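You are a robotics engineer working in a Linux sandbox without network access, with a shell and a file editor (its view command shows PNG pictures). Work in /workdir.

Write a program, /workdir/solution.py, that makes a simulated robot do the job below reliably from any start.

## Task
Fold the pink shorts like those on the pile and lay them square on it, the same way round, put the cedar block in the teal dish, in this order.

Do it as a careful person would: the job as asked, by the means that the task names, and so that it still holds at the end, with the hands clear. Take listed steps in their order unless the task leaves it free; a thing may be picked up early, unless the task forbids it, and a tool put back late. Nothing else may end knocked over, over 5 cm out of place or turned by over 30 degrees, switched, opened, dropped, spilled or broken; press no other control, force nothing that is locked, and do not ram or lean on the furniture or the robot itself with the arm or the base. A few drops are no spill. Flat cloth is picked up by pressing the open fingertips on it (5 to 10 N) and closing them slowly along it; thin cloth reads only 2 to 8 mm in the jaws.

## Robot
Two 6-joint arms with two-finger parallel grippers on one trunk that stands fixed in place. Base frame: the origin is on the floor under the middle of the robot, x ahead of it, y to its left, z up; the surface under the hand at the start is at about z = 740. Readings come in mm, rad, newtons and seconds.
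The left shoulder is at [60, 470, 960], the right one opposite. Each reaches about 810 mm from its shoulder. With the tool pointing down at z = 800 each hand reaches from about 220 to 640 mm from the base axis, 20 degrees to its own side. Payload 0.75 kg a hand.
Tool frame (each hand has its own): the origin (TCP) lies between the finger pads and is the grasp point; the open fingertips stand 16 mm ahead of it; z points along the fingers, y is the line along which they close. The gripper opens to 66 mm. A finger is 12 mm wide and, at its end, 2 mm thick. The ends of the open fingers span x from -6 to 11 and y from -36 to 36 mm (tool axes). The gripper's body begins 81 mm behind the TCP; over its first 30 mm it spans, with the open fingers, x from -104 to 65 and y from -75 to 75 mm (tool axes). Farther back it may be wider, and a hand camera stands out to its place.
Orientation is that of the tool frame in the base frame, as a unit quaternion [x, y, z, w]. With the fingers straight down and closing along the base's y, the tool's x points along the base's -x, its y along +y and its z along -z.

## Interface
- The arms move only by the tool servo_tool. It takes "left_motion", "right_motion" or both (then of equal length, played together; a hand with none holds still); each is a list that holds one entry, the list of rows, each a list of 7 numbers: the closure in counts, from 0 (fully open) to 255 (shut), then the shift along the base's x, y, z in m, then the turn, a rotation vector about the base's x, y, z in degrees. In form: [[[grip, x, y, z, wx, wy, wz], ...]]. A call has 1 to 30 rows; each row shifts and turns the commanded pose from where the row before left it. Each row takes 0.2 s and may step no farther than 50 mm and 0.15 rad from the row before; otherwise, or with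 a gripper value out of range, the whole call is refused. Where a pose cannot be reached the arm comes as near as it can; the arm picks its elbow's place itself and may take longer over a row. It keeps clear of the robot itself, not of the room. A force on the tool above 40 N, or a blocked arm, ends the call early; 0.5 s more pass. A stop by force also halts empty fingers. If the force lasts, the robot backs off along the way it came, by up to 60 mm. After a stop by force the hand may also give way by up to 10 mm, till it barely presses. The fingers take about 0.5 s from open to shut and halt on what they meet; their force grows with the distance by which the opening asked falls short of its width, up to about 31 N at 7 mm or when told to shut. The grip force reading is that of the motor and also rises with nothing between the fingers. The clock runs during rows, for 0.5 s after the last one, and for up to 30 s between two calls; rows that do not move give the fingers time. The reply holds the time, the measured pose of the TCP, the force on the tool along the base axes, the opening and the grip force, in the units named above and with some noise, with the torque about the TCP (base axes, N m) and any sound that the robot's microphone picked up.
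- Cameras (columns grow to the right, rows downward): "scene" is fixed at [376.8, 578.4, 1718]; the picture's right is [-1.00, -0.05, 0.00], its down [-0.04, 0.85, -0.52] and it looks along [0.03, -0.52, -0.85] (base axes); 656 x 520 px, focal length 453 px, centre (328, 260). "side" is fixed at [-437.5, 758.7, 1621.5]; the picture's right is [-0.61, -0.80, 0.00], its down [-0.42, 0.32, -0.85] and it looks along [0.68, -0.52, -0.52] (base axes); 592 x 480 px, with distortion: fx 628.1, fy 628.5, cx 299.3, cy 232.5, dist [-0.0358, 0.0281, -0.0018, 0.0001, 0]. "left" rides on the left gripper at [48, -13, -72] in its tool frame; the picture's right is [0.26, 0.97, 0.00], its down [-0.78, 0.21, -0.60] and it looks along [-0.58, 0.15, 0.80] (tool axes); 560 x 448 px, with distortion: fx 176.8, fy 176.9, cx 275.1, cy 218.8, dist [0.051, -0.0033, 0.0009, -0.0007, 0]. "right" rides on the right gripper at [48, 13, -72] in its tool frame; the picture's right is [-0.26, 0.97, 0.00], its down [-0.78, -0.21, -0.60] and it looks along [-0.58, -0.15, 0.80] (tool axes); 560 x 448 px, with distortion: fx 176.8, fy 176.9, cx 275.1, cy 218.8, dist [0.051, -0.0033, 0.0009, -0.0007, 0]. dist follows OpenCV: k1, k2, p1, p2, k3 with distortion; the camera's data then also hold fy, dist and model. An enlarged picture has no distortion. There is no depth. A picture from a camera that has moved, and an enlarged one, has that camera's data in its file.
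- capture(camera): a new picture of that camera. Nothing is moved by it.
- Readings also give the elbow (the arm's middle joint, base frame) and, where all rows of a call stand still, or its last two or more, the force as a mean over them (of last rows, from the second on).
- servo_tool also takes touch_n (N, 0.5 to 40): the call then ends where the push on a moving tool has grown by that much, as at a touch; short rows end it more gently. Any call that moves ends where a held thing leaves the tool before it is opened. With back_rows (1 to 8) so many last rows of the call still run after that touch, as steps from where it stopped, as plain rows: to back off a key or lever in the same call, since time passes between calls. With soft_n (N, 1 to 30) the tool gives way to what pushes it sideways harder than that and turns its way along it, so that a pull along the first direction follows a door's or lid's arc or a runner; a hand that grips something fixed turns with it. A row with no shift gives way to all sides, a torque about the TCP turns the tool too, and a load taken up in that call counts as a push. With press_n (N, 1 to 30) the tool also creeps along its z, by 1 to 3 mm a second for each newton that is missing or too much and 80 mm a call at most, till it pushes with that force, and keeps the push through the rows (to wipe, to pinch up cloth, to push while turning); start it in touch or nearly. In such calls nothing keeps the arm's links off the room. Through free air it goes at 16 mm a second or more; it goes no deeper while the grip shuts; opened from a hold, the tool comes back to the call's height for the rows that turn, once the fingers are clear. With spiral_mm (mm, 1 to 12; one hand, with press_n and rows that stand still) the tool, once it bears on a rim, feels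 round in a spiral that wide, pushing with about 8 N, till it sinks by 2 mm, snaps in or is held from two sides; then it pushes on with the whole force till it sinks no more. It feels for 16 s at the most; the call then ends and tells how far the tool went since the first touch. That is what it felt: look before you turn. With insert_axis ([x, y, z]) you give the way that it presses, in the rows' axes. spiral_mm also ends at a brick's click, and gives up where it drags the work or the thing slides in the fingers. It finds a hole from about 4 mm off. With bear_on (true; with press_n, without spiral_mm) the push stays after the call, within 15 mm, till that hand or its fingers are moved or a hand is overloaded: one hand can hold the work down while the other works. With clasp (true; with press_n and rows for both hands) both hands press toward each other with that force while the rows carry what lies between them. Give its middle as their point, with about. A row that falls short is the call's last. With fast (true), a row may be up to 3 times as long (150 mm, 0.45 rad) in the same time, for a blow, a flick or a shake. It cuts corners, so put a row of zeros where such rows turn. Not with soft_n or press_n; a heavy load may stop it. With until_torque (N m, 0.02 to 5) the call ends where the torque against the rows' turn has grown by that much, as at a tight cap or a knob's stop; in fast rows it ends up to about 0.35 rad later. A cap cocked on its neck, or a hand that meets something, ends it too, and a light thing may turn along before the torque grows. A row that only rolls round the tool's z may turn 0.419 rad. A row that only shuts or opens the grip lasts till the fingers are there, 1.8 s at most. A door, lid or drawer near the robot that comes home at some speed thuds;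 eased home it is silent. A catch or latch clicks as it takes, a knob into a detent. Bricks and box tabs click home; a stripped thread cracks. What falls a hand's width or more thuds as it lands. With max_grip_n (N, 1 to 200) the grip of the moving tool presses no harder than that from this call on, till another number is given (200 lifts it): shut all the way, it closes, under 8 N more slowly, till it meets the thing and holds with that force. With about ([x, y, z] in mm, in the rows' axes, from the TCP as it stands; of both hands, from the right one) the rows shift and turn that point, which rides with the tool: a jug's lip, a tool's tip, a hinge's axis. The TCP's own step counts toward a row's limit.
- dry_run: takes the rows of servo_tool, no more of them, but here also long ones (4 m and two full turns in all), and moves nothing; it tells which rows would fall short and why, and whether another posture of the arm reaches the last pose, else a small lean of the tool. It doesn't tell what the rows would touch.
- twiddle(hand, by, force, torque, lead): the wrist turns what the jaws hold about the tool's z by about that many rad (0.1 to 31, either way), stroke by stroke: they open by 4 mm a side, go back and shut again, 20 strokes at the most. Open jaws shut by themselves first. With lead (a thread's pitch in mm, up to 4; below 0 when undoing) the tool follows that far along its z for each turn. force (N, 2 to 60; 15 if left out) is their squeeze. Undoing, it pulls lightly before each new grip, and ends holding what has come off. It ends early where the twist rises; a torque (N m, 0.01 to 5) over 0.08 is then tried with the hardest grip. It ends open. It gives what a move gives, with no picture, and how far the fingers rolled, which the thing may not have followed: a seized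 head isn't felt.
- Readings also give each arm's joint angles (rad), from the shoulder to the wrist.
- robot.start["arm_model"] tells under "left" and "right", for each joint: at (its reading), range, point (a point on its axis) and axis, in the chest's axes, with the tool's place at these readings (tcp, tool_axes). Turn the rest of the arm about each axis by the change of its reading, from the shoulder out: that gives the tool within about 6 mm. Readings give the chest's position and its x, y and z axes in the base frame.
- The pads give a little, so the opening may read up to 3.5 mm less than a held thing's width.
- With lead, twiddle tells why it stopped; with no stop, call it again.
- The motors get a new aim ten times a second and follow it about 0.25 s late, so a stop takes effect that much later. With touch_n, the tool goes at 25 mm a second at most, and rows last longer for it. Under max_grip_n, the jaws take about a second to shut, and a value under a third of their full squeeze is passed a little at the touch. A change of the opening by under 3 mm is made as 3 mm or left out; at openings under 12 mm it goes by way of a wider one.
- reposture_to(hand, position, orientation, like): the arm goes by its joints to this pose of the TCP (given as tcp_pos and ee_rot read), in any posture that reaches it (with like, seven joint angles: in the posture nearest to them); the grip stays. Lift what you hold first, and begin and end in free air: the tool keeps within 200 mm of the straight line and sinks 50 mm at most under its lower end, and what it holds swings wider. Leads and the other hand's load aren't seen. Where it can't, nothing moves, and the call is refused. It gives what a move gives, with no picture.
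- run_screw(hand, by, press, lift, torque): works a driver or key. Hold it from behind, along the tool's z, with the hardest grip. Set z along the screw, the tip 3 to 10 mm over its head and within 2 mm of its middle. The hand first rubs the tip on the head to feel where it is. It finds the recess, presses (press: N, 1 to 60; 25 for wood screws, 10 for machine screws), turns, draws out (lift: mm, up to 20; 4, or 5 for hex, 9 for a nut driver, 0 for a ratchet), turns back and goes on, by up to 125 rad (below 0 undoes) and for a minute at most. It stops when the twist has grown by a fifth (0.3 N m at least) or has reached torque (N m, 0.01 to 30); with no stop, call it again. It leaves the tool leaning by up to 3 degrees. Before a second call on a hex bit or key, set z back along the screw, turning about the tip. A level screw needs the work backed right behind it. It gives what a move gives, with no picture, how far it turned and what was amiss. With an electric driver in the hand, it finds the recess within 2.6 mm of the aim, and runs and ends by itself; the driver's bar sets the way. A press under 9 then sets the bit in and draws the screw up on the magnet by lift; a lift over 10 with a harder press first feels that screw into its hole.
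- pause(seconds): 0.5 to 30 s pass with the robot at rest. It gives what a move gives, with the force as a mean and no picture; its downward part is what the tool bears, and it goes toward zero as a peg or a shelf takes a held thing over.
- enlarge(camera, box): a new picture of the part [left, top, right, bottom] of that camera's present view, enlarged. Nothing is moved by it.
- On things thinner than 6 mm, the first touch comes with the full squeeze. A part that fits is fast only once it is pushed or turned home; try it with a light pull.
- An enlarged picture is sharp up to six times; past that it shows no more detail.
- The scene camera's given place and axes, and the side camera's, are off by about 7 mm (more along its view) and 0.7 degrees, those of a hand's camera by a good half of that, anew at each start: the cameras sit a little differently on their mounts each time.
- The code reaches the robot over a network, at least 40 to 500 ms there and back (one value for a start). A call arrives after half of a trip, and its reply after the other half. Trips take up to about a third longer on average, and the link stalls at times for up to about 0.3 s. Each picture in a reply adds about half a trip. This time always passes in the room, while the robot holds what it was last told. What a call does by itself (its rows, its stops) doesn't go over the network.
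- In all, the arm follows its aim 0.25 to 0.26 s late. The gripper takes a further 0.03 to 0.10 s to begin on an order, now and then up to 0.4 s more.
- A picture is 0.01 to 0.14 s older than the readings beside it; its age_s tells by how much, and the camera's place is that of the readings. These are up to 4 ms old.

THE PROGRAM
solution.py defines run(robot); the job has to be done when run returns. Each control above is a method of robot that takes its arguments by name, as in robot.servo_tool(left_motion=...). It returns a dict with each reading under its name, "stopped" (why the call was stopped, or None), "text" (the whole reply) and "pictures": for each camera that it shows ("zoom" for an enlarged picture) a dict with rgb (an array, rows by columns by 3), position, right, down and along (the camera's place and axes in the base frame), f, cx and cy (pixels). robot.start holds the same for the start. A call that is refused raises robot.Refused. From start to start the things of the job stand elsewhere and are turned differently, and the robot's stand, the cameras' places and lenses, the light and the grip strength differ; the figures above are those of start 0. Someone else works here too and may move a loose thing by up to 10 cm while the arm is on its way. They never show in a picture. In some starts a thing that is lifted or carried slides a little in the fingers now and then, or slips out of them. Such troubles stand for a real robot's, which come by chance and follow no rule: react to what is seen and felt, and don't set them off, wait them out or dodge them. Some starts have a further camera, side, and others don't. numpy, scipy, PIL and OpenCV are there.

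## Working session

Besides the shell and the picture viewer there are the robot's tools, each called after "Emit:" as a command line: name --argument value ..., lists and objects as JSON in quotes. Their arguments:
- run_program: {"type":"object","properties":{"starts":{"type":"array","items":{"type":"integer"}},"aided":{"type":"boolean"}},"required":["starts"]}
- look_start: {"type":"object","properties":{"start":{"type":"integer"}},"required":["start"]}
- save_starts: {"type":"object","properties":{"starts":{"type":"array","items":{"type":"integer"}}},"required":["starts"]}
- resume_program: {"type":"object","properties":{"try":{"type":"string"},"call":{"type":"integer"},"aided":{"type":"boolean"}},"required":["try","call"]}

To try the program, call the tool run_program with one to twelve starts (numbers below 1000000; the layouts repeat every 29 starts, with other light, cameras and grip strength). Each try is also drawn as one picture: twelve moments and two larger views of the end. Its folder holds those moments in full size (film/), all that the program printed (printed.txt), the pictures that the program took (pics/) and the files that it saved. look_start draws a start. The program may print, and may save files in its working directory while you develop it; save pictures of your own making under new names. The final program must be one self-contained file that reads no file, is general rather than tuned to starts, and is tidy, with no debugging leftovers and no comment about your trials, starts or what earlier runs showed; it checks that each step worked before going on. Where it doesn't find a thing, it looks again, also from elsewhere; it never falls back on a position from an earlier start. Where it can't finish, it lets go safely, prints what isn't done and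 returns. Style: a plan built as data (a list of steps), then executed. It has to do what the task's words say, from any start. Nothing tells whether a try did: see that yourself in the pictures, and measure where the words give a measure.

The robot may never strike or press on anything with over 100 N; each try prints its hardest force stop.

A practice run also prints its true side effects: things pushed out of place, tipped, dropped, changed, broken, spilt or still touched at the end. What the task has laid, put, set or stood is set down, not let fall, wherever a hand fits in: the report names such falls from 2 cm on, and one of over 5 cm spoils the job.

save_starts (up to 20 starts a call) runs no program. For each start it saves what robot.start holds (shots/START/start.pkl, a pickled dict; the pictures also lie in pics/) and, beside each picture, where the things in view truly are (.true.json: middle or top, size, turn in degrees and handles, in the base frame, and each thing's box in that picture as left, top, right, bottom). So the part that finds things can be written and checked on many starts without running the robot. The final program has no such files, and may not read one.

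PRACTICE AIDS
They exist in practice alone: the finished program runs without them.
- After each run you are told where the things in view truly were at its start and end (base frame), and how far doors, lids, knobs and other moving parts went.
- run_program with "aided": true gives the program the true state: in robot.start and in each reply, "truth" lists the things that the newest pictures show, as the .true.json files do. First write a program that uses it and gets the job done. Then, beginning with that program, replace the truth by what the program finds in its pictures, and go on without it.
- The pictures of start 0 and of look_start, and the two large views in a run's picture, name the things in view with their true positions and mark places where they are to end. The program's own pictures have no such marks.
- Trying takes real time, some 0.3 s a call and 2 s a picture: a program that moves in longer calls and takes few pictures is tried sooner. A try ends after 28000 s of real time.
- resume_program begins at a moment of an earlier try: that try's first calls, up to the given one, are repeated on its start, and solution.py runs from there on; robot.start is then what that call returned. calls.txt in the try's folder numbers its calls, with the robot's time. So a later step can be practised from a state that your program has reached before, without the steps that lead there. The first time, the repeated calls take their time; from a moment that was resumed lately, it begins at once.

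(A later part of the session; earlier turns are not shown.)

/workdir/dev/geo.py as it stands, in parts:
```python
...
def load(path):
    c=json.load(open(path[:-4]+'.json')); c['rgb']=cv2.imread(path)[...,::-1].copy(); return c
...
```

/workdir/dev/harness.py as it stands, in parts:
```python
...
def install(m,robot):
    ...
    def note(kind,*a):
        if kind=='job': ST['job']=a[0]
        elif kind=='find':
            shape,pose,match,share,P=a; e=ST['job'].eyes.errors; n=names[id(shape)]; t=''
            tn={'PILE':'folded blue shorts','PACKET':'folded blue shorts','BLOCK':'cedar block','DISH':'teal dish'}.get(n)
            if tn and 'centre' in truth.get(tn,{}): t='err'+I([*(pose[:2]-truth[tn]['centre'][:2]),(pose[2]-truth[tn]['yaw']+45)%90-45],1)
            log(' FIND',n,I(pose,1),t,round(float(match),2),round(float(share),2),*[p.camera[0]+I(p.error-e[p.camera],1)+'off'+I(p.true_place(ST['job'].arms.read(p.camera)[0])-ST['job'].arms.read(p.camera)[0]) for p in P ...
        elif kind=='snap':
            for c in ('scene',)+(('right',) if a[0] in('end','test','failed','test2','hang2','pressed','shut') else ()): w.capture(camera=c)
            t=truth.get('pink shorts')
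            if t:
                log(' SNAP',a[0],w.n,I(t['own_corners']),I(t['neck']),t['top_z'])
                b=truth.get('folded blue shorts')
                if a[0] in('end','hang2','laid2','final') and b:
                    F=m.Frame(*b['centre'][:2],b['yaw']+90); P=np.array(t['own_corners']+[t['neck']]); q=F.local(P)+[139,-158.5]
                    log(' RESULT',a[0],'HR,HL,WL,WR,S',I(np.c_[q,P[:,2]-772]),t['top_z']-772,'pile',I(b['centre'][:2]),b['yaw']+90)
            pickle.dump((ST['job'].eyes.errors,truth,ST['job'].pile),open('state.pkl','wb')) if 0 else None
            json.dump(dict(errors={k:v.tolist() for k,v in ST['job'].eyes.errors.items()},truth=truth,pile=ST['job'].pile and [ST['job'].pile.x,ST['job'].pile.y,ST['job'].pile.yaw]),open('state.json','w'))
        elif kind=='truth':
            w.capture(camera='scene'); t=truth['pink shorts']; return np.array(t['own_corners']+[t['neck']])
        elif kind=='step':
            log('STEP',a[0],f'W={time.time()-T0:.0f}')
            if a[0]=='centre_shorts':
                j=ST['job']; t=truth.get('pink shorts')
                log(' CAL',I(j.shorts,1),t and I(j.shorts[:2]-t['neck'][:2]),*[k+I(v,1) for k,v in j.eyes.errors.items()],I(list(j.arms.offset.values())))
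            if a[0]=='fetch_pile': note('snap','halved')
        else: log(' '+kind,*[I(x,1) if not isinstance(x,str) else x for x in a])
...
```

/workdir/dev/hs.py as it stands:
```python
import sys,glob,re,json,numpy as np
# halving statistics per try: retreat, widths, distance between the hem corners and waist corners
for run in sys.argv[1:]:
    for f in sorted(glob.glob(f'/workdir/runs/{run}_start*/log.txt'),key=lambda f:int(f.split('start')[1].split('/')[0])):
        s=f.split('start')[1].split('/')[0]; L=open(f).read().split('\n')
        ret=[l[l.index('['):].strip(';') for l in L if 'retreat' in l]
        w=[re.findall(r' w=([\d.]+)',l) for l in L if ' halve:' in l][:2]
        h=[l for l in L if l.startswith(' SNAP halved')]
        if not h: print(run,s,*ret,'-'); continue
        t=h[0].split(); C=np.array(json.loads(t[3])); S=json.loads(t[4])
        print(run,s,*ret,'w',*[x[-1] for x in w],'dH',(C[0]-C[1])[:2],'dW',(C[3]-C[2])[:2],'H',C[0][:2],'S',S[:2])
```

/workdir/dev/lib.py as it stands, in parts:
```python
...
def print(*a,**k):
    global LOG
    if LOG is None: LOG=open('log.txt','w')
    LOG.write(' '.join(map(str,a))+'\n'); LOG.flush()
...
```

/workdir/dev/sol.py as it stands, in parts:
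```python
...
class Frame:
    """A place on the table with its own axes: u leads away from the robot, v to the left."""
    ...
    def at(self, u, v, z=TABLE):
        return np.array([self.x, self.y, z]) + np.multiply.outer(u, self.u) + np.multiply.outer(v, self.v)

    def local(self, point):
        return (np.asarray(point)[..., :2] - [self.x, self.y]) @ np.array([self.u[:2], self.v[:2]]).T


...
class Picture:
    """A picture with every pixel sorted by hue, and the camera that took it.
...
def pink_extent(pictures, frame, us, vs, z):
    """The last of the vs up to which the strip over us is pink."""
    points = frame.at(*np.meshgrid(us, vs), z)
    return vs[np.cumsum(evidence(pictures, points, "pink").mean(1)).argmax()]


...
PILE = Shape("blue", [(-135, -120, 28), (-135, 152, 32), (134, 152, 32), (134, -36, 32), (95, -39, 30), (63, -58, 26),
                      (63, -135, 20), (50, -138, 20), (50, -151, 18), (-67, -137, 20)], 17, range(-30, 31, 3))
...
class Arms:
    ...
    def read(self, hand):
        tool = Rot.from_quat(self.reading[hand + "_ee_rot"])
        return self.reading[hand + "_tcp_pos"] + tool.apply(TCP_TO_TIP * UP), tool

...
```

```bash
cd /workdir; for s in 5 19 37 0; do echo == $s; awk '/STEP return_pile/,/STEP deliver/' runs/023_start$s/log.txt | grep -v -e SNAP -e RESULT | sed -e 's/ w=[^ ]* g=[^ ]*//' -e 's/ M\[[^ ]*//' -e 's/ tilt=[^ ]*//' -e 's/ a\[[^ ]*//' | cut -c1-130; grep 'RESULT f' runs/023_start$s/log.txt | awk '{print $(NF-1),$NF}'; done; for s in 0 3 5 7 10 19 21 23 26 28 33 37; do grep -E '^[0-9]+ press' runs/023_start$s/log.txt | awk 'NR%2==0' | grep -o ' r\[[^ ]* e[^ ]* F[^ ]*' | tr -d '\n' | cut -c1-200; echo; done
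```

```text
== 5
STEP return_pile W=841
 n: shove [ 318.  -233.6   16. ] way [   7.7 -180.   -15.2] u 49;
107 shove:697 t=152.8 r[315,-57,740] e[-2,-6,-12] F[8,16,-6] 
108 shove:701 t=154.7 r[332,-128,747] e[-7,2,-9] F[7,14,-6] 
109 shove:701 t=156.4 r[351,-193,750] e[-6,-1,-8] F[8,11,-8] 
110 shove:701 t=158.2 r[369,-254,752] e[-4,2,-5] F[8,9,-6] 
111 shove:702 t=160.1 r[372,-223,897] e[-1,-7,-10] F[1,0,-7] 
112 see_pile:667 t=163.3 r[315,-414,1076] e[-1,0,-4] F[0,0,-6] 
 FIND PACKET [370.7,-417.2,3.1] err[15.7,10.8,-0.9] 0.85 0.84 r[-0.4,-0.6,0.2,-1.4,3.0,-4.3]off[0,4,3]
PRINT Stopped: three tries did not do it. Not done: slide the pile back to its place; put the block in the dish
118 clear_hands:933 t=168.0 l[290,414,1006] e[-10,-6,6] F[1,-1,-2] r[317,-418,1078] e[-1,0,-2] F[1,0,-5] w=66.1 g=0.0 M[-0.04,-0.1
119 clear_hands:934 t=169.2 l[328,413,1026] e[-12,-7,6] F[-7,1,-5] r[340,-422,1026] e[0,-2,6] F[2,1,4] w=66.1 g=0.1 M[-0.16,0.21,-
== 19
STEP return_pile W=817
 n: shove [ 394.6 -199.4   15.3] way [-1.000e-01 -1.749e+02 -4.400e+00] u 46;
125 shove:697 t=153.2 r[395,-20,749] e[2,-3,-3] F[4,7,0] 
126 shove:701 t=154.6 r[396,-94,741] e[-6,0,-11] F[11,16,-4] 
127 shove:701 t=155.8 r[399,-152,746] e[-7,1,-10] F[10,14,-7] 
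128 shove:701 t=157.0 r[404,-210,749] e[-6,1,-8] F[9,11,-8] 
129 shove:702 t=158.7 r[404,-178,896] e[2,-6,-12] F[2,1,-6] 
130 see_pile:667 t=161.9 r[387,-374,1073] e[3,0,-7] F[2,0,-4] 
 FIND PACKET [469.6,-395.7,-0.4] err[42.6,-22.7,-14.4] 0.8 0.77 r[0.2,-0.8,-0.6,-2.6,1.6,-6.3]off[-3,-2,13]
 n: shove [ 428.8 -374.8   11.9] way [ -34.4 -174.4   -5.3] u 70;
134 shove:697 t=167.9 r[460,-191,747] e[-2,-2,-5] F[9,7,-2] 
135 shove:701 t=169.4 r[452,-262,743] e[-7,4,-10] F[12,9,-6] 
136 shove:701 t=170.6 r[448,-321,749] e[-4,5,-7] F[11,8,-7] 
137 shove:701 t=172.0 r[441,-380,751] e[-5,5,-6] F[11,6,-7] 
138 shove:702 t=173.7 r[439,-349,896] e[-3,-3,-11] F[2,1,-6] 
139 see_pile:667 t=177.0 r[387,-550,1072] e[3,0,-8] F[2,0,-6] 
 FIND PACKET [473.3,-574.5,-7.8] err[41.3,-31.5,-14.8] 0.76 0.73 r[1.1,-1.3,-0.9,-5.0,-2.8,-3.7]off[-7,-5,7]
STEP deliver_block W=977
[432,-543] 7.0
== 37
STEP return_pile W=757
 n: shove [ 389.1 -256.2   13.9] way [ -22.1 -123.    -9.6] u 86;
116 shove:697 t=148.1 r[428,-66,752] e[-3,-1,0] F[3,3,2] 
117 shove:701 t=149.6 r[425,-126,741] e[-12,1,-9] F[12,16,-7] 
118 shove:701 t=151.0 r[429,-169,748] e[-10,2,-6] F[11,14,-6] 
119 shove:701 t=152.3 r[435,-214,750] e[-6,2,-5] F[11,11,-5] 
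120 shove:702 t=154.0 r[433,-184,891] e[-6,-7,-14] F[0,-1,-6] 
121 see_pile:667 t=157.1 r[359,-378,1079] e[2,1,-1] F[5,2,0] 
 FIND PACKET [391.9,-384.0,1.8] err[-1.1,-3.0,-1.2] 0.84 0.8 r[-0.6,-0.2,-0.0,-1.7,0.5,2.3]off[4,0,-2]
 n: shove [ 392.4 -382.     2.7] way [ -47.4 -120.3   -8.1] u 83;
125 shove:697 t=163.3 r[462,-205,750] e[-5,-3,-2] F[7,6,-1] 
126 shove:701 t=164.8 r[452,-260,746] e[-8,5,-5] F[11,10,-6] 
127 shove:701 t=166.3 r[443,-304,747] e[-8,5,-6] F[6,7,-5] 
128 shove:701 t=167.6 r[436,-351,751] e[-6,2,-3] F[11,7,-5] 
129 shove:702 t=169.3 r[443,-318,892] e[-3,-5,-11] F[0,-1,-6] 
130 see_pile:667 t=172.3 r[336,-504,1078] e[1,-1,-2] F[0,0,-6] 
 FIND PACKET [367.8,-508.5,-11.9] err[-3.2,-1.5,-0.9] 0.82 0.82 r[-1.3,-0.3,-0.4,-3.0,1.4,4.0]off[7,-3,-2]
STEP deliver_block W=883
[371,-507] -11.0
== 0
STEP return_pile W=721
 n: shove [ 325.2 -233.7    5.6] way [   4.6 -178.3   -7.3] u 17;
123 shove:697 t=136.8 r[323,-58,747] e[-2,-1,-5] F[9,17,-6] 
124 shove:701 t=138.2 r[330,-129,751] e[-5,6,-2] F[7,14,-7] 
125 shove:701 t=139.6 r[339,-189,752] e[-5,6,0] F[8,11,-9] 
126 shove:701 t=140.9 r[348,-249,753] e[-4,6,3] F[8,11,-6] 
127 shove:702 t=142.6 r[352,-214,896] e[-1,2,-4] F[0,1,-7] 
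128 see_pile:667 t=145.6 r[322,-408,1083] e[3,4,3] F[1,0,-5] 
 FIND PACKET [351.8,-408.7,12.2] err[10.8,7.3,11.2] 0.82 0.78 r[0.1,-0.1,-0.7,-2.2,-1.4,1.3]off[1,-4,-7]
STEP deliver_block W=783
[341,-416] 1.0
 r[425,-86,744] e[0,2,11] F[-9,-10,16] r[268,-94,745] e[-1,-1,11] F[-6,-10,21] r[249,67,748] e[4,0,17] F[-5,-13,22] r[392,19,748] e[9,-1,15] F[-8,-13,21]

 r[421,-88,742] e[-1,-3,9] F[-7,-8,13] r[268,-90,744] e[2,-2,9] F[0,-4,13] r[240,64,744] e[2,-3,13] F[-6,-16,15] r[399,-12,744] e[0,-12,12] F[-9,-13,20]

 r[421,-83,742] e[1,2,9] F[-2,-2,12] r[267,-92,742] e[0,1,8] F[1,1,13] r[237,60,742] e[2,-1,10] F[-7,-16,17] r[409,5,744] e[-1,1,11] F[-9,-12,15]

 r[483,-141,743] e[-2,-1,10] F[-12,-8,12] r[326,-109,743] e[-2,0,10] F[-2,-2,10] r[304,41,744] e[1,-1,14] F[-7,-15,19] r[406,19,746] e[0,-1,12] F[-8,-10,13]

 r[476,-238,742] e[1,-1,9] F[-4,-2,13] r[325,-127,743] e[0,0,9] F[-4,-3,14] r[290,30,745] e[2,-1,15] F[-5,-10,19] r[389,19,746] e[1,1,13] F[-3,-6,15]

 r[481,-246,744] e[-1,-3,11] F[-10,-5,15] r[331,-127,745] e[-1,-4,11] F[-8,-9,18] r[300,23,747] e[2,1,17] F[-5,-10,22] r[399,21,747] e[2,0,14] F[-9,-13,19]

 r[428,-134,743] e[-2,1,10] F[-8,-7,16] r[284,-111,744] e[0,-3,10] F[-4,-6,15] r[245,54,746] e[1,-3,14] F[-6,-14,19] r[398,19,747] e[2,-1,14] F[-8,-11,21] r[727,-251,769] e[3,-6,8] F[-16,-6,14]

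 r[421,-235,743] e[-1,-2,10] F[-8,-6,18] r[290,-127,744] e[1,-4,9] F[-6,-9,16] r[238,28,744] e[2,-4,12] F[-2,-7,18] r[373,-17,745] e[-1,0,13] F[-7,-11,19]

 r[482,-188,743] e[-2,0,10] F[-10,-6,14] r[337,-122,744] e[1,0,11] F[-1,-1,15] r[315,26,747] e[3,1,17] F[-5,-11,21] r[387,38,748] e[1,0,14] F[-9,-12,16]

 r[424,-140,741] e[-1,-5,8] F[-8,-8,12] r[278,-115,741] e[-2,-4,6] F[-6,-9,10] r[249,43,739] e[1,-5,8] F[-6,-16,12] r[404,-3,742] e[-3,-3,9] F[-9,-11,12]

 r[479,-93,742] e[2,-5,9] F[-11,-10,14] r[312,-93,742] e[6,-2,8] F[2,2,17] r[286,67,742] e[0,-2,12] F[-5,-12,16] r[419,4,744] e[2,-4,11] F[-10,-14,13]

 r[431,-191,741] e[-3,-2,8] F[-7,-6,13] r[288,-121,741] e[0,-3,7] F[-3,-8,10] r[258,29,740] e[1,-3,9] F[-6,-13,13] r[397,-25,742] e[-4,-1,10] F[-10,-12,13]
```

```bash
cd /workdir; python3 dev/mock.py v 10 2>&1 | grep -E 'halve|reach|take_mid' | cut -c1-150; for s in 10 37 0; do echo == $s; awk '/STEP halve/,/STEP fetch_pile/' runs/023_start$s/log.txt | grep -v -e RESULT -e FIND | sed -e 's/ g=[^ ]*//g' -e 's/ M\[[^ ]*//g' -e 's/ tilt=[^ ]*//g' | cut -c1-330; done
```

```text
take_middle 585 left 7 [562. 145. 904.] z [ 0.63 -0.13 -0.77] y [ 0.21  0.98 -0.  ]
take_middle 585 right 7 [291.  19. 888.] z [-0.13  0.03 -0.99] y [-0.1   0.99  0.04]
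take_middle 599 left 4 [635.  83. 773.] z [ 0.68 -0.14 -0.72] y [ 0.2   0.98 -0.  ]
take_middle 599 right 4 [282.  48. 770.] z [-0.1   0.03 -0.99] y [-0.09  1.    0.04]
take_middle 599 left 3 [635.  83. 749.] z [ 0.68 -0.14 -0.72] y [ 0.2   0.98 -0.  ]
take_middle 599 right 3 [282.  48. 746.] z [-0.1   0.03 -0.99] y [-0.09  1.    0.04]
take_middle 599 left 1 [635.  83. 749.] z [ 0.68 -0.14 -0.72] y [ 0.2   0.98 -0.  ]
take_middle 599 right 1 [282.  48. 746.] z [-0.1   0.03 -0.99] y [-0.09  1.    0.04]
take_middle 602 left 5 [643.  87. 782.] z [ 0.68 -0.14 -0.72] y [ 0.2   0.98 -0.  ]
take_middle 602 right 5 [297.  50. 866.] z [-0.11  0.1  -0.99] y [-0.09  0.99  0.11]
take_middle 585 left 7 [562. 145. 904.] z [ 0.63 -0.13 -0.77] y [ 0.21  0.98 -0.  ]
take_middle 585 right 7 [291.  19. 888.] z [-0.13  0.03 -0.99] y [-0.1   0.99  0.04]
take_middle 599 left 4 [635.  83. 773.] z [ 0.68 -0.14 -0.72] y [ 0.2   0.98 -0.  ]
take_middle 599 right 4 [282.  48. 770.] z [-0.1   0.03 -0.99] y [-0.09  1.    0.04]
take_middle 599 left 3 [635.  83. 749.] z [ 0.68 -0.14 -0.72] y [ 0.2   0.98 -0.  ]
take_middle 599 right 3 [282.  48. 746.] z [-0.1   0.03 -0.99] y [-0.09  1.    0.04]
take_middle 599 left 1 [635.  83. 749.] z [ 0.68 -0.14 -0.72] y [ 0.2   0.98 -0.  ]
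take_middle 599 right 1 [282.  48. 746.] z [-0.1   0.03 -0.99] y [-0.09  1.    0.04]
take_middle 602 left 5 [643.  87. 782.] z [ 0.68 -0.14 -0.72] y [ 0.2   0.98 -0.  ]
take_middle 602 right 5 [297.  50. 866.] z [-0.11  0.1  -0.99] y [-0.09  0.99  0.11]
halve 643 left 16 [581. -67. 973.] z [ 0.87 -0.42 -0.28] y [ 0.07  0.64 -0.77]
halve 643 right 16 [ 255. -195. 1053.] z [ 0.01 -0.31 -0.95] y [-0.33  0.89 -0.3 ]
halve 649 left 15 [612. 208. 765.] z [ 0.7  -0.17 -0.69] y [ 0.21  0.98 -0.03]
halve 649 right 15 [256. 170. 767.] z [-0.09  0.53 -0.84] y [-0.09  0.84  0.54]
halve 651 left 1 [612. 208. 765.] z [ 0.7  -0.17 -0.69] y [ 0.21  0.98 -0.03]
halve 651 right 1 [256. 170. 767.] z [-0.09  0.53 -0.84] y [-0.09  0.84  0.54]
  reach halve 652 left -17 [613.0, 220.0, 767.0] [0.67, -0.25, -0.7]
halve 652 left 3 [614. 243. 771.] z [ 0.6  -0.41 -0.69] y [ 0.21  0.91 -0.36]
halve 652 right 3 [256. 211. 767.] z [-0.07  0.74 -0.67] y [-0.08  0.66  0.75]
halve 653 left 3 [614. 228. 881.] z [ 0.6  -0.41 -0.69] y [ 0.21  0.91 -0.36]
halve 653 right 3 [256. 196. 877.] z [-0.07  0.74 -0.67] y [-0.08  0.66  0.75]
see_halved 657 left 15 [ 370.  230. 1076.] z [ 0. -0. -1.] y [-0.  1. -0.]
see_halved 657 right 15 [ 350. -400. 1096.] z [-0.  0. -1.] y [-0.  1.  0.]
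  reach lay_on_pile 782 left -2 [507.0, -27.0, 1052.0] [0.67, -0.65, -0.35]
== 10
STEP halve W=317
44 halve:643 t=47.9 l[572,-81,965] e[-6,0,-7] F[-9,13,2] w=7.8 a[0.5,0.2,-0.5] r[257,-197,1035] e[2,3,-3] F[8,10,1] w=8.1 a[-0.2,0.0,-0.0] 
 SNAP hang 45 [[213,-335,828],[178,-305,807],[583,-73,775],[611,-124,799]] [606,-54,956] 1058.0
46 halve:649 t=52.0 l[600,200,759] e[-4,-4,5] F[0,0,4] w=8.1 a[-1.1,-0.0,-0.8] r[255,175,756] e[0,-3,2] F[-6,-11,7] w=7.8 a[-0.8,-0.3,-0.7] 
47 halve:651 t=52.9 l[600,202,758] e[-3,-2,4] F[1,0,4] w=21.9 a[-0.7,-0.2,-1.0] r[255,175,756] e[0,-3,2] F[-4,-8,6] w=21.3 a[-0.5,-0.3,-0.9] 
48 halve:652 t=54.2 l[598,233,753] e[-7,-3,-7] F[10,-4,-7] w=21.9 a[-0.2,0.8,-0.6] r[259,220,758] e[4,-3,2] F[-5,-14,11] w=21.3 a[-0.4,-0.5,-1.1] 
49 halve:653 t=55.4 l[598,226,854] e[-6,5,-16] F[1,0,-7] w=21.9 a[-0.3,1.8,0.3] r[252,207,845] e[-3,-1,-21] F[8,18,-6] w=21.6 a[-1.8,0.2,-0.9] 
STEP see_halved W=422
50 see_halved:657 t=56.4 l[576,226,880] e[206,-4,-180] F[12,-5,-5] w=27.9 a[-22.2,-32.4,-6.4] r[268,128,878] e[-82,528,-202] F[6,14,-4] w=28.2 a[40.9,3.7,1.2] !! left hand out of reach, approached as far as the arm can: row 2 (row 2: joint 6 at its end (1 is at the shoulder); short by 7.0 mm and 0.017 rad)
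STEP fetch_pile W=428
== 37
STEP halve W=266
44 halve:643 t=48.6 l[597,-75,958] e[-5,-3,-10] F[-10,13,3] w=4.6 a[0.8,0.4,-0.6] r[258,-197,1035] e[3,3,-3] F[9,11,0] w=3.2 a[0.3,0.7,-0.4] 
 SNAP hang 45 [[175,-239,786],[189,-190,779],[581,-48,781],[613,-100,803]] [617,-59,964] 1047.0
46 halve:649 t=52.9 l[621,180,754] e[-9,-26,0] F[11,-5,-8] w=4.7 a[6.9,-0.7,-0.9] r[251,156,765] e[-4,-22,11] F[2,3,3] w=3.2 a[-6.2,-0.7,0.4] !! left hand out of reach, approached as far as the arm can: row 14 (row 14: the arm can't take that pose from this posture; short by 7.0 mm and 0.035 rad)
47 halve:651 t=54.5 l[621,180,754] e[-9,-12,-9] F[2,0,-1] w=21.7 a[1.8,0.6,-0.9] r[251,156,765] e[-4,-3,-2] F[2,5,2] w=22.2 a[0.0,-0.2,-0.5] 
48 halve:652 t=56.1 l[625,227,751] e[-6,-10,-9] F[9,-5,-10] w=21.5 a[2.0,0.6,-0.7] r[252,216,751] e[-3,-7,-5] F[-7,-16,7] w=22.2 a[-1.0,0.4,-0.1] 
49 halve:653 t=57.4 l[625,219,855] e[-6,-3,-15] F[1,-1,-7] w=21.7 a[1.4,1.6,0.3] r[250,205,846] e[-5,-3,-20] F[8,20,-6] w=22.2 a[-1.2,0.9,-0.4] 
STEP see_halved W=381
50 see_halved:657 t=61.1 l[372,226,1055] e[2,-4,-5] F[3,-1,-6] w=66.0 a[1.9,0.9,-1.1] r[347,-399,1075] e[-3,1,-5] F[0,0,-7] w=66.0 a[0.8,1.2,-0.2] 
STEP fetch_pile W=390
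== 0
STEP halve W=230
44 halve:643 t=43.4 l[597,-73,956] e[-4,-2,-11] F[-10,14,4] w=4.8 a[0.7,0.1,0.0] r[258,-196,1030] e[3,4,-8] F[8,12,0] w=4.1 a[-0.9,-0.1,-0.0] 
 SNAP hang 45 [[175,-215,805],[178,-164,781],[589,-45,783],[617,-94,797]] [619,-49,959] 1050.0
46 halve:649 t=47.2 l[626,200,751] e[-4,-6,-3] F[8,-6,1] w=4.8 a[-0.8,0.1,-0.3] r[259,175,761] e[4,-3,7] F[-5,-14,12] w=4.1 a[-0.4,-0.4,-1.0] 
47 halve:651 t=48.2 l[627,206,749] e[-3,0,-5] F[6,-3,0] w=21.8 a[-0.2,0.3,-0.4] r[259,178,761] e[4,0,7] F[0,-3,9] w=21.4 a[0.4,-0.5,-1.0] 
48 halve:652 t=49.5 l[622,222,752] e[-9,-15,-8] F[7,-6,-5] w=21.3 a[0.2,0.4,-1.8] r[265,220,763] e[10,-3,7] F[-3,-12,12] w=21.4 a[-0.1,0.0,-1.6] 
49 halve:653 t=50.7 l[624,225,848] e[-6,3,-22] F[0,0,-8] w=21.8 a[0.1,2.0,0.2] r[254,205,843] e[-1,-3,-23] F[8,17,-8] w=22.1 a[-1.8,0.6,-0.7] 
STEP see_halved W=354
50 see_halved:657 t=54.3 l[372,230,1050] e[2,0,-10] F[1,-1,-6] w=65.8 a[0.6,1.1,-0.1] r[352,-398,1073] e[2,2,-7] F[1,0,-5] w=65.9 a[-0.0,0.6,-0.1] 
STEP fetch_pile W=363
```

View /workdir/start0/pics/000_scene.png

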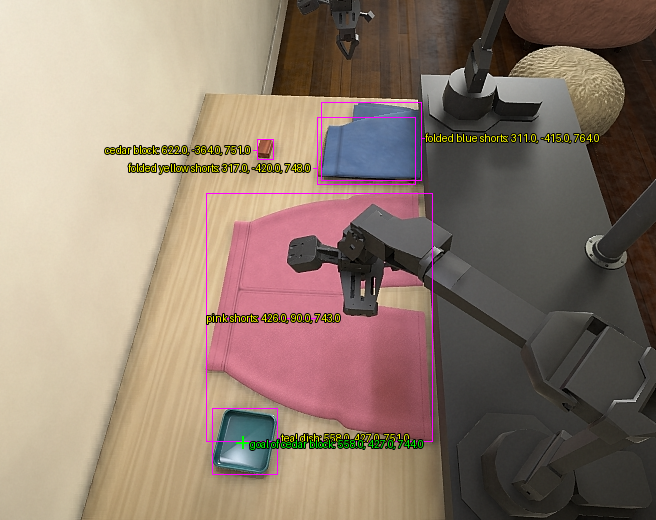

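```bash
cd /workdir; python3 dev/hs.py 023; python3 dev/sum.py 023 'r'; python3 dev/mv.py pack 4 400 023 end
```

```text
023 0 [36 28] w 4.1 4.1 dH [ 4 -5] dW [ 58 -63] H [175 -16] S [672, 218]
023 3 [26 38] w 3.9 4.1 dH [-2  9] dW [ 3 13] H [191 -51] S [669, 218]
023 5 [36 44] w 4.2 4.6 dH [ 1 23] dW [ 41 -53] H [195 -48] S [674, 207]
023 7 [24 36] w 4.1 4.1 dH [-9 17] dW [  2 -10] H [190 -43] S [643, 261]
023 10 [32 34] w 8.1 7.8 dH [-1 14] dW [17  9] H [177 -27] S [647, 235]
023 19 [32 30] w 4.2 4.2 dH [2 6] dW [ 67 -47] H [183 -24] S [665, 232]
023 21 [30 44] w 3.9 3.9 dH [ 6 -2] dW [ 61 -62] H [174  -8] S [682, 187]
023 23 [24 32] w 3.6 3.6 dH [20 -7] dW [31 19] H [163 -26] S [668, 130]
023 26 [28 42] w 4.0 4.2 dH [-9 -2] dW [  0 -18] H [168 -25] S [640, 248]
023 28 [46 40] w 3.9 3.9 dH [-14  10] dW [ 66 -73] H [192 -55] S [671, 226]
023 33 [40 34] w 4.1 4.1 dH [-5 11] dW [ 82 -68] H [206 -56] S [662, 252]
023 37 [28 30] w 3.2 3.2 dH [ 11 -24] dW [ 83 -45] H [187 -92] S [655, 202]
0 RES [[208,-295,-3],[227,-294,6],[279,-164,0],[284,-158,26],[260,28,-1]] 44.0 pile [332,-239] 6.0
3 RES [[198,-269,1],[214,-293,9],[296,-176,0],[282,-159,34],[274,19,9]] 35.0 pile [398,-231] 11.0
5 RES [[217,-265,1],[236,-290,-3],[287,-210,-13],[295,-193,25],[302,-15,-3]] 48.0 pile [328,-238] 15.0
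7 RES [[207,-310,-6],[220,-326,2],[280,-216,-1],[263,-221,33],[281,-29,18]] 36.0 pile [394,-221] 16.0
10 RES [[238,-159,21],[250,-165,7],[292,-82,-3],[335,-90,-29],[338,52,-31]] 38.0 pile [412,-214] 17.0 RES [[238,-159,21],[250,-165,7],[292,-82,-3],[335,-90,-29],[338,52,-31]] 38.0 pile [412,-214] 17.0 RES [[238,-159,21],[250,-165,7],[292,-82,-3],[335,-90,-29],[338,52,-31]] 38.0 pile [412,-214] 17.0
19 RES [[193,-311,1],[199,-341,-15],[272,-256,-31],[294,-208,34],[293,-66,-12]] 51.0 pile [394,-201] 17.0
21 RES [[289,-276,-15],[312,-275,-21],[338,-217,-20],[346,-209,3],[355,-28,-14]] 31.0 pile [321,-218] 8.0
23 RES [[182,-304,1],[216,-298,-7],[282,-186,9],[283,-163,28],[265,6,4]] 34.0 pile [420,-257] 14.0
26 RES [[199,-323,-8],[208,-331,8],[277,-206,3],[260,-208,28],[278,-18,21]] 36.0 pile [419,-206] 14.0
28 RES [[173,-313,1],[176,-323,12],[284,-211,-5],[269,-233,21],[306,-43,22]] 34.0 pile [418,-240] 15.0
33 RES [[175,-296,1],[178,-330,-2],[278,-176,0],[267,-186,32],[255,6,22]] 38.0 pile [424,-231] 13.0
37 RES [[170,-325,-7],[195,-319,6],[266,-203,1],[271,-192,22],[271,-12,14]] 41.0 pile [391,-254] 14.0
```

View /workdir/dev/v.png

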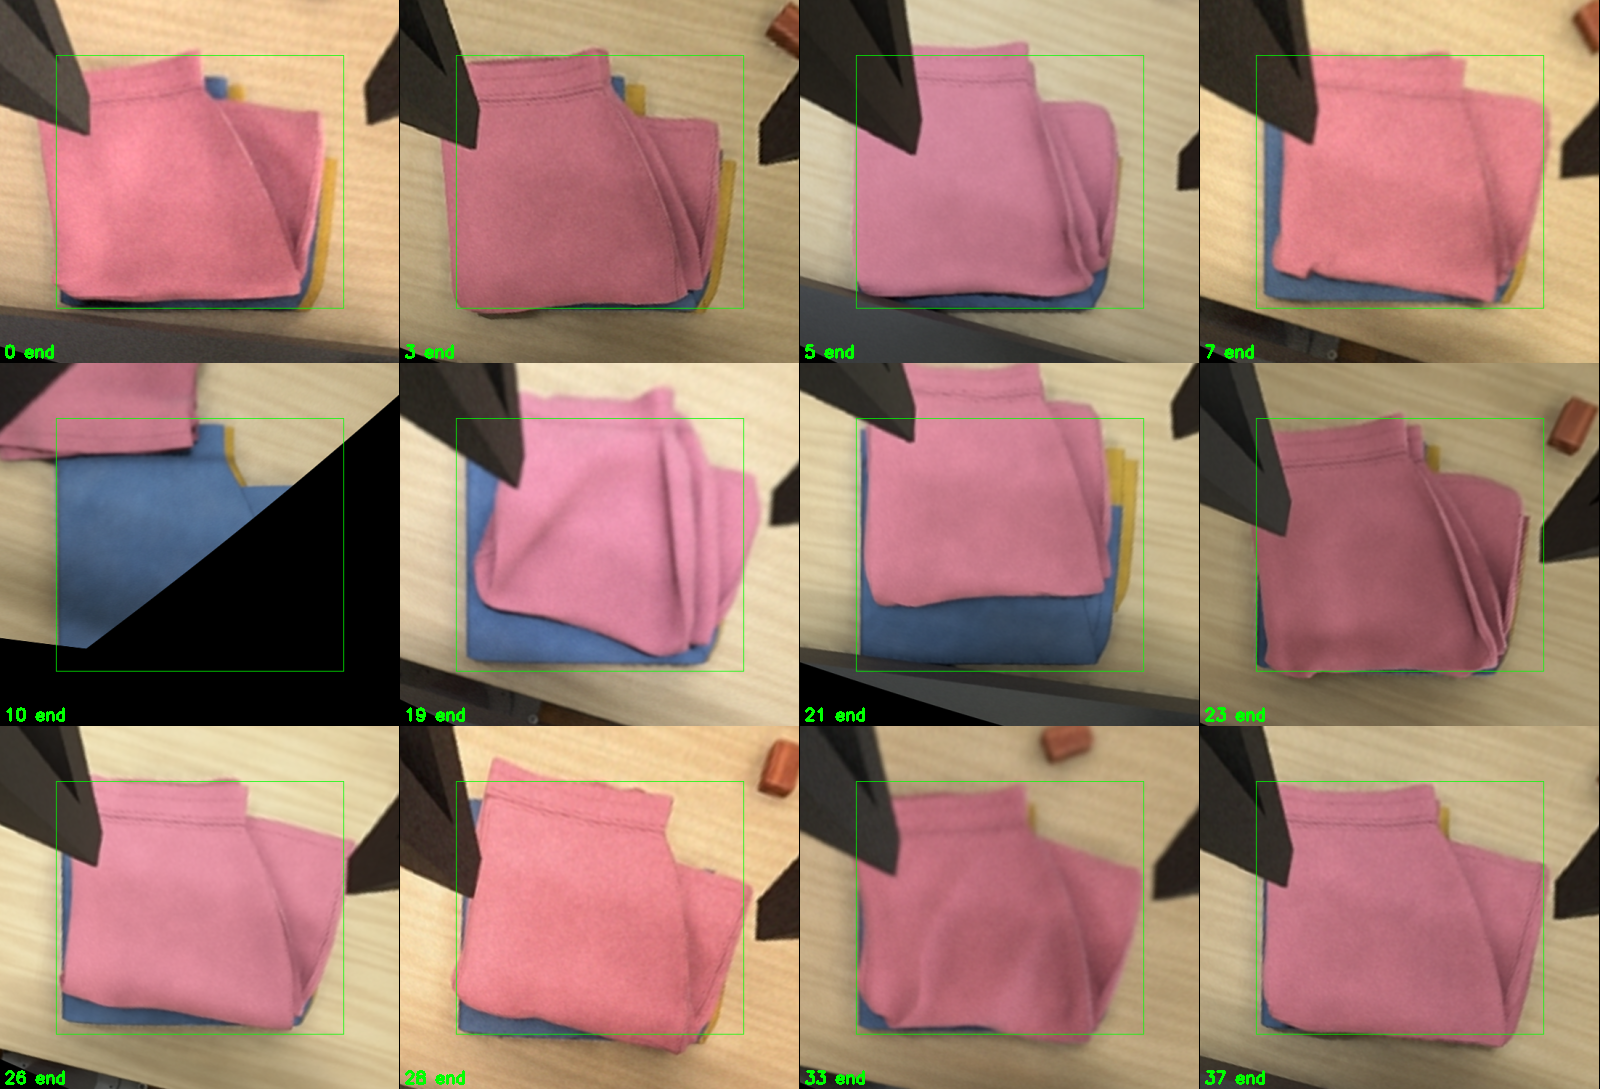

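```bash
cd /workdir; for s in 3 23 7 26 28; do echo == $s; awk '/STEP measure_pile/,/STEP see_packet/' runs/023_start$s/log.txt | grep -E 'FIND|pinch|lay_on|RESULT|SNAP shut' | sed -e 's/ g=[^ ]*//g' -e 's/ M\[[^ ]*//g' -e 's/ tilt=[^ ]*//g' -e 's/ a\[[^ ]*//g' -e 's/ F\[[^ ]*//g' -e 's/ t=[^ ]*//' -e 's/ [lr]\[[^ ]*off/ off/g' -e 's/lay_on_pile/L/' -e 's/HR,HL,WL,WR,S//'| cut -c1-150 | awk '!/pinch/ || (++n==5)'; done
```

```text
== 3
 FIND PILE [390.7,-227.9,10.0] err[-8.3,3.1,-1.0] 0.85 0.91 off[3,5,13] off[-2,1,-4]
 FIND HALVED [670.4,217.9,-2.5,0.4,-3.1]  0.86 0.91 off[4,14,5] off[-6,4,-8]
95 pinch:431 l[421,162,752] e[4,-6,13] w=10.3 r[401,6,744] e[2,7,12] w=8.1 
 SNAP shut 97 [[223,-37,765],[220,-56,742],[661,25,743],[653,46,779]] [655,219,755] 786.0
STEP L W=662
98 L:777 l[414,162,793] e[0,1,-7] w=7.4 r[398,5,785] e[0,-3,-15] w=6.7 
101 L:779 l[417,162,1034] e[3,1,-12] w=7.1 r[401,12,1029] e[3,4,-17] w=6.4 
102 L:782 l[565,-100,1001] e[4,4,-11] w=7.1 r[582,-253,1014] e[-1,4,2] w=6.4 
 RESULT hang2  [[270,-254,66],[294,-281,58],[346,-189,-17],[384,-177,11],[397,-16,9]] 264.0 pile [399,-231] 11.0
105 L:786 l[298,-147,793] e[10,6,-1] w=7.1 r[315,-300,804] e[5,5,10] w=6.0 
 RESULT laid2  [[198,-269,1],[213,-293,9],[300,-181,-4],[289,-165,32],[284,12,14]] 60.0 pile [398,-231] 11.0
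107 L:789 l[291,-149,792] e[3,4,-2] w=26.2 r[314,-300,804] e[4,5,10] w=26.0 
108 L:790 l[233,-158,792] e[3,5,-4] w=26.0 r[253,-311,805] e[2,4,9] w=26.0 
109 L:791 l[231,-107,857] e[2,1,-14] w=26.0 r[251,-312,901] e[-1,3,5] w=26.0 
== 23
 FIND PILE [412.8,-254.7,13.2] err[-7.2,2.3,-0.8] 0.82 0.9 off[1,-2,7] off[1,6,7]
 FIND HALVED [693.9,135.3,-16.5,0.9,-8.7]  0.76 0.79 off[0,-3,-1] off[0,8,5]
95 pinch:431 l[443,142,756] e[5,-2,18] w=9.5 r[373,-12,745] e[-1,6,13] w=7.8 
 SNAP shut 97 [[198,-9,770],[164,-5,745],[613,-55,746],[627,-42,765]] [669,123,742] 787.0
STEP L W=764
98 L:777 l[428,147,791] e[-4,2,-9] w=6.6 r[370,-18,781] e[-6,-7,-19] w=7.0 
101 L:779 l[432,146,1031] e[0,2,-15] w=6.6 r[375,-10,1024] e[-1,1,-22] w=7.0 
102 L:782 l[576,-117,999] e[1,3,-13] w=6.6 r[603,-281,1006] e[-5,1,-6] w=6.9 
 RESULT hang2  [[265,-262,68],[296,-284,32],[347,-186,-10],[369,-182,0],[367,-21,17]] 258.0 pile [420,-257] 14.0
105 L:786 l[315,-179,796] e[9,5,2] w=6.5 r[340,-345,801] e[2,0,7] w=6.8 
 RESULT laid2  [[182,-304,1],[216,-298,-7],[284,-188,7],[288,-169,23],[269,3,3]] 56.0 pile [420,-257] 14.0
107 L:789 l[306,-181,793] e[0,3,-1] w=25.5 r[339,-346,799] e[0,-1,5] w=25.7 
108 L:790 l[250,-192,794] e[2,5,-2] w=25.5 r[278,-360,800] e[-3,-1,4] w=25.7 
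109 L:791 l[248,-140,855] e[0,2,-16] w=25.5 r[278,-360,893] e[-3,-1,-3] w=25.7 
== 7
 FIND PILE [397.0,-220.0,15.5] err[3.0,-0.0,-0.5] 0.75 0.95 off[-2,4,1] off[0,1,10]
 FIND HALVED [657.2,270.9,2.9,-7.3,-3.2]  0.78 0.75 off[-3,4,6] off[-5,1,6]
95 pinch:431 l[412,188,749] e[0,-4,10] w=10.6 r[408,23,746] e[2,3,12] w=7.4 
 SNAP shut 97 [[222,-37,761],[226,-58,741],[646,63,743],[632,46,763]] [642,240,757] 784.0
STEP L W=601
98 L:777 l[404,189,794] e[-3,2,-6] w=7.4 r[400,21,781] e[-6,-4,-19] w=6.7 
101 L:779 l[408,187,1034] e[1,0,-12] w=7.3 r[406,28,1023] e[0,3,-23] w=6.7 
102 L:782 l[554,-79,1004] e[0,1,-8] w=6.3 r[587,-236,1007] e[-6,1,-5] w=6.0 
 RESULT hang2  [[287,-278,42],[310,-305,38],[367,-202,5],[400,-214,41],[412,-28,30]] 265.0 pile [394,-220] 16.0
105 L:786 l[297,-152,796] e[10,2,2] w=6.0 r[329,-310,804] e[3,2,10] w=6.0 
 RESULT laid2  [[208,-310,-5],[219,-326,3],[281,-219,-3],[268,-226,30],[289,-32,17]] 66.0 pile [394,-221] 16.0
107 L:789 l[297,-153,796] e[9,1,2] w=26.0 r[326,-311,802] e[0,1,8] w=26.0 
108 L:790 l[232,-166,789] e[2,4,-7] w=26.0 r[265,-328,803] e[-4,-1,7] w=26.0 
109 L:791 l[231,-115,856] e[0,0,-15] w=26.0 r[264,-329,895] e[-5,-1,-1] w=26.0 
== 26
 FIND PILE [420.1,-203.1,13.6] err[1.1,1.9,-0.4] 0.83 0.94 off[0,12,5] off[0,-5,5]
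 FIND HALVED [658.4,263.2,-2.5,-5.8,-9.2]  0.83 0.76 off[5,11,-2] off[-2,-2,6]
95 pinch:431 l[410,205,749] e[2,-1,11] w=8.4 r[388,42,749] e[3,4,15] w=7.6 
 SNAP shut 97 [[218,-35,763],[218,-38,741],[625,62,744],[616,51,766]] [630,244,756] 782.0
STEP L W=570
98 L:777 l[400,206,794] e[-2,2,-6] w=6.9 r[380,39,779] e[-5,-6,-21] w=7.2 
101 L:779 l[400,206,1035] e[-2,2,-11] w=6.8 r[387,46,1021] e[2,2,-25] w=7.2 
102 L:782 l[580,-64,1002] e[-2,4,-10] w=6.6 r[610,-224,1003] e[-5,1,-9] w=7.2 
 RESULT hang2  [[300,-301,56],[332,-317,55],[355,-208,-3],[388,-213,21],[418,-45,6]] 262.0 pile [419,-205] 14.0
105 L:786 l[321,-128,800] e[9,5,6] w=6.7 r[348,-291,802] e[3,0,8] w=7.2 
 RESULT laid2  [[199,-323,-8],[208,-331,8],[282,-221,-3],[270,-222,25],[302,-38,18]] 68.0 pile [419,-206] 14.0
107 L:789 l[322,-128,801] e[10,5,7] w=26.5 r[345,-293,800] e[-1,-3,6] w=26.2 
108 L:790 l[253,-143,794] e[-2,4,-2] w=25.6 r[286,-307,800] e[-2,-2,4] w=26.2 
109 L:791 l[252,-90,858] e[-3,3,-13] w=25.6 r[284,-307,894] e[-4,-3,-2] w=26.2 
== 28
 FIND PILE [411.7,-235.0,13.2] err[-6.3,5.0,-1.8] 0.75 0.7 off[-4,2,15] off[2,-1,-6]
 FIND HALVED [672.2,233.8,-0.7,-6.1,-7.2]  0.76 0.91 off[-5,5,9] off[-6,11,1]
95 pinch:431 l[425,166,749] e[2,-13,10] w=8.2 r[408,-2,743] e[0,-1,10] w=10.1 
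 SNAP shut 97 [[228,-51,760],[240,-64,742],[604,96,742],[645,1,753]] [675,190,762] 781.0
STEP L W=466
98 L:777 l[414,159,791] e[-3,-6,-9] w=8.2 r[400,-7,783] e[-5,-8,-17] w=7.4 
101 L:779 l[419,156,1030] e[1,-9,-16] w=7.8 r[402,2,1024] e[-3,2,-22] w=7.4 
102 L:782 l[574,-110,1000] e[-1,-8,-12] w=7.4 r[601,-265,1006] e[-6,0,-6] w=7.0 
 RESULT hang2  [[283,-292,57],[321,-302,65],[312,-181,-13],[388,-222,20],[421,-48,8]] 263.0 pile [418,-240] 15.0
105 L:786 l[313,-170,795] e[8,-4,1] w=7.8 r[340,-328,802] e[2,0,8] w=7.0 
 RESULT laid2  [[172,-312,1],[175,-322,12],[284,-211,-5],[268,-233,23],[306,-44,22]] 66.0 pile [418,-240] 15.0
107 L:789 l[307,-172,793] e[2,-6,-1] w=25.7 r[337,-328,801] e[0,0,7] w=26.1 
108 L:790 l[249,-185,792] e[2,-5,-4] w=25.7 r[277,-343,802] e[-4,-2,6] w=26.1 
109 L:791 l[247,-132,852] e[0,-8,-19] w=25.7 r[275,-344,897] e[-6,-2,1] w=26.1 
```

```bash
cd /workdir; python3 dev/mv.py spack 4 400 023 laid2 0 3 5 7 23 26 28 33
```

```text
(no output)
```

View /workdir/dev/v.png

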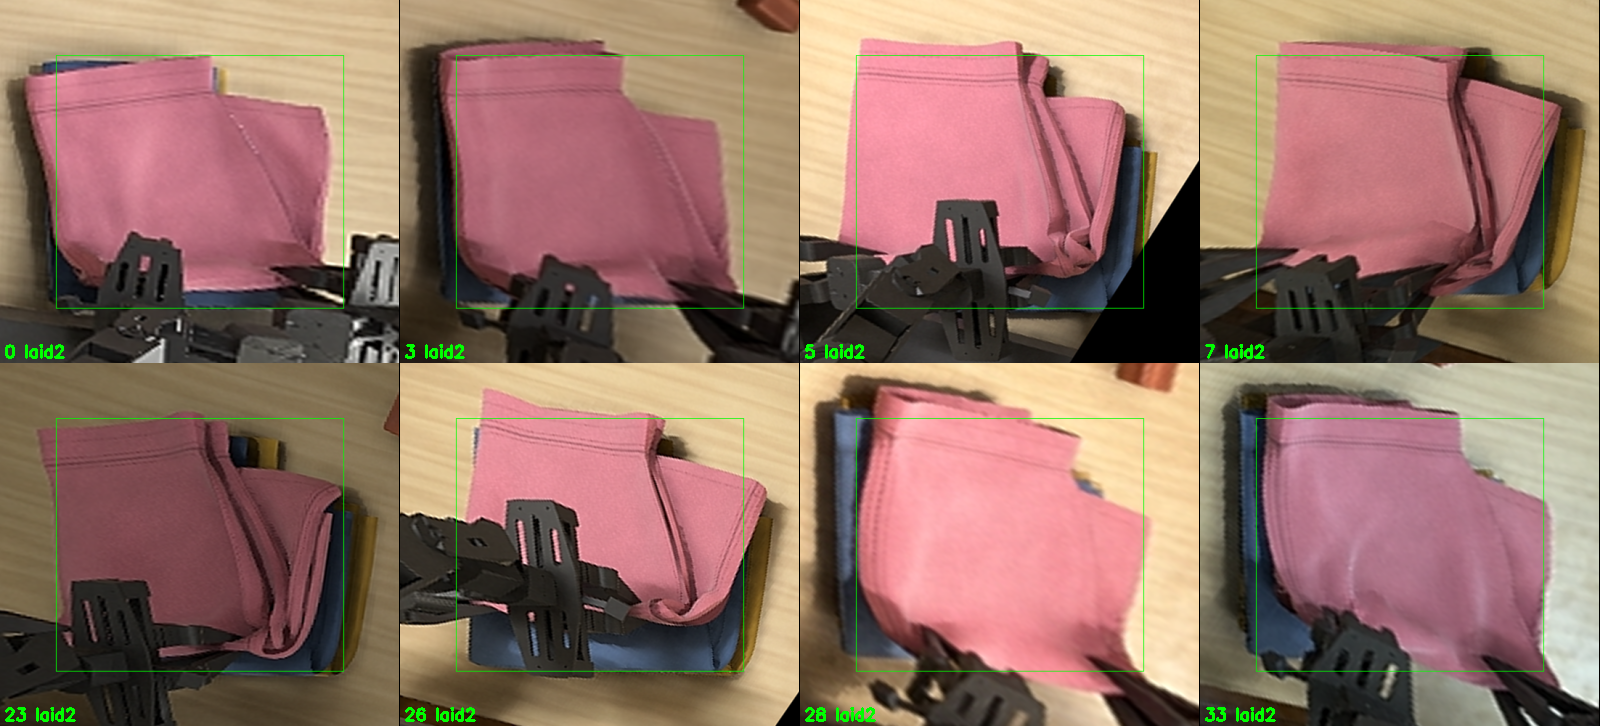

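```bash
cd /workdir; cat > dev/lm.py <<'E'
import sys,glob,json,numpy as np
sys.path.insert(0,'/workdir/dev')
from geo import *
import sol
from sol import *
def pic(d,n,cam,st):
    caps=[int(l.split()[0]) for l in open(d+'/calls.txt') if 'capture' in l]; al=[f for f in sorted(glob.glob(f'{d}/pics/*.png')) if '/000_' not in f]
    f=[f for k,f in zip(caps,al) if f.endswith(cam+'.png') and k<=n][-1]
    return Picture(cam,load(f),st['errors'][cam])
if __name__=='__main__':
  for run in sys.argv[1:]:
    for d in sorted(glob.glob(f'/workdir/runs/{run}_start*'),key=lambda f:int(f.split('start')[1])):
        L=open(d+'/log.txt').read().split('\n'); st=json.load(open(d+'/state.json'))
        i=next((i for i,l in enumerate(L) if l.startswith(' SNAP laid2')),None)
        if i is None: continue
        n=int(L[i].split()[2]); t=np.array(json.loads(L[i+1].split()[3])); tp=L[i+1].split()[-2:]
        pile=Frame(*json.loads([l for l in L[:i] if l.startswith(' FIND PILE')][-1].split()[2]))
        tf=Frame(*json.loads(tp[0]),float(tp[1])); q=pile.local(tf.at(t[:,0]-139,t[:,1]+158.5)).round()
        P=pic(d,n,'scene',st); left=pile.local(P.place)[1]>0
        s=np.arange(-15,16,5); side=Frame(pile.x,pile.y,pile.yaw-90); z=776 if left else 796
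        le=[pink_extent([P],pile,u+s,np.arange(60,220,1.),z) for u in (-10,50,110)]
        wa=[pink_extent([P],side,-v+s,np.arange(60,220,1.),790) for v in (110,55,0)]
        he=[pink_extent([P],pile,u+s,-np.arange(60,220,1.),778) for u in (-20,25)]
        hu=pink_extent([P],side,95+s,np.arange(-20,160,1.),778)
        print(run,d.split('start')[1],'L' if left else 'R','left',le,'S',q[4],t[4,2],'waist',wa,'W',q[2],q[3],'hem',he,hu,'H',q[0],q[1])
E
python3 dev/lm.py 021 023 | sed -e 's/np.float64//g' -e 's/\.0//g' -e 's/\. / /g' -e 's/\.\]/]/g' -e 's/[()]//g'
```

```text
021 0 L left [137, 141, 142] S [163 137] 18 waist [163, 162, 155] W [151 -44] [154 -56] hem [-147, -149] 75 H [  66 -127] [  75 -147]
021 3 L left [148, 151, 156] S [173 144] -5 waist [171, 171, 168] W [161 -49] [174 -33] hem [-133, -133] 85 H [  51 -126] [  92 -127]
021 5 R left [142, 136, 141] S [183 135] 9 waist [168, 162, 161] W [170 -40] [174 -55] hem [-128, -128] 87 H [  76 -111] [  88 -131]
021 10 L left [136, 121, 130] S [158 124] 4 waist [161, 162, 162] W [157 -70] [157 -44] hem [-142, -152] 73 H [  67 -123] [  69 -153]
021 21 R left [60, 136, 121] S [202  94] -26 waist [131, 178, 156] W [136 -90] [172 -77] hem [-129, -133] 125 H [  79 -135] [  95 -152]
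021 23 R left [122, 128, 133] S [176 133] -28 waist [168, 167, 171] W [172 -62] [193 -18] hem [-145, -147] 102 H [  31 -134] [  85 -154]
021 28 L left [72, 215, 125] S [235 198] 71 waist [205, 169, 138] W [ 92 160] [122 105] hem [-178, -219] 92 H [ 94 -93] [ 47 204]
021 33 L left [219, 219, 219] S [163 146] 57 waist [206, 179, 171] W [167  69] [166 -32] hem [-132, -126] 45 H [ 28 -74] [ 79 237]
023 0 L left [157, 170, 180] S [126 181] 3 waist [135, 139, 143] W [146 -10] [150  -3] hem [-148, -154] 94 H [  76 -142] [  95 -141]
023 3 L left [154, 160, 167] S [149 169] 14 waist [158, 161, 153] W [168 -24] [157  -8] hem [-149, -143] 78 H [  68 -114] [  83 -138]
023 5 R left [153, 149, 140] S [174 134] -1 waist [163, 157, 156] W [155 -60] [162 -44] hem [-132, -140] 101 H [  85 -115] [ 103 -140]
023 7 R left [127, 120, 119] S [146 128] 17 waist [149, 150, 148] W [139 -59] [126 -67] hem [-147, -165] 110 H [  67 -151] [  78 -167]
023 10 L left [60, 120, 165] S [225 199] 14 waist [162, 60, 141] W [142  55] [194  61] hem [-206, -192] 90 H [78  2] [103 -24]
023 19 R left [126, 120, 105] S [150  94] -10 waist [137, 160, 175] W [136 -95] [154 -43] hem [-170, -189] 159 H [  57 -151] [  64 -182]
023 21 R left [143, 139, 110] S [172 119] -20 waist [129, 150, 141] W [140 -67] [154 -62] hem [-127, -129] 103 H [  90 -122] [ 113 -122]
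023 23 R left [136, 140, 155] S [134 159] 3 waist [132, 138, 150] W [152 -31] [156 -12] hem [-139, -145] 90 H [  52 -149] [  85 -142]
023 26 R left [77, 125, 118] S [160 119] 18 waist [161, 145, 138] W [142 -64] [130 -65] hem [-162, -175] 94 H [  59 -167] [  68 -175]
023 28 L left [146, 146, 137] S [168 113] 22 waist [179, 170, 160] W [152 -54] [136 -77] hem [-169, -175] 77 H [  43 -159] [  46 -169]
023 33 L left [139, 146, 143] S [162 137] 22 waist [173, 172, 165] W [154 -34] [155 -58] hem [-174, -174] 80 H [  43 -140] [  46 -174]
023 37 L left [145, 147, 148] S [141 145] 8 waist [154, 152, 145] W [130 -44] [137 -36] hem [-166, -169] 79 H [  33 -166] [  59 -159]
```

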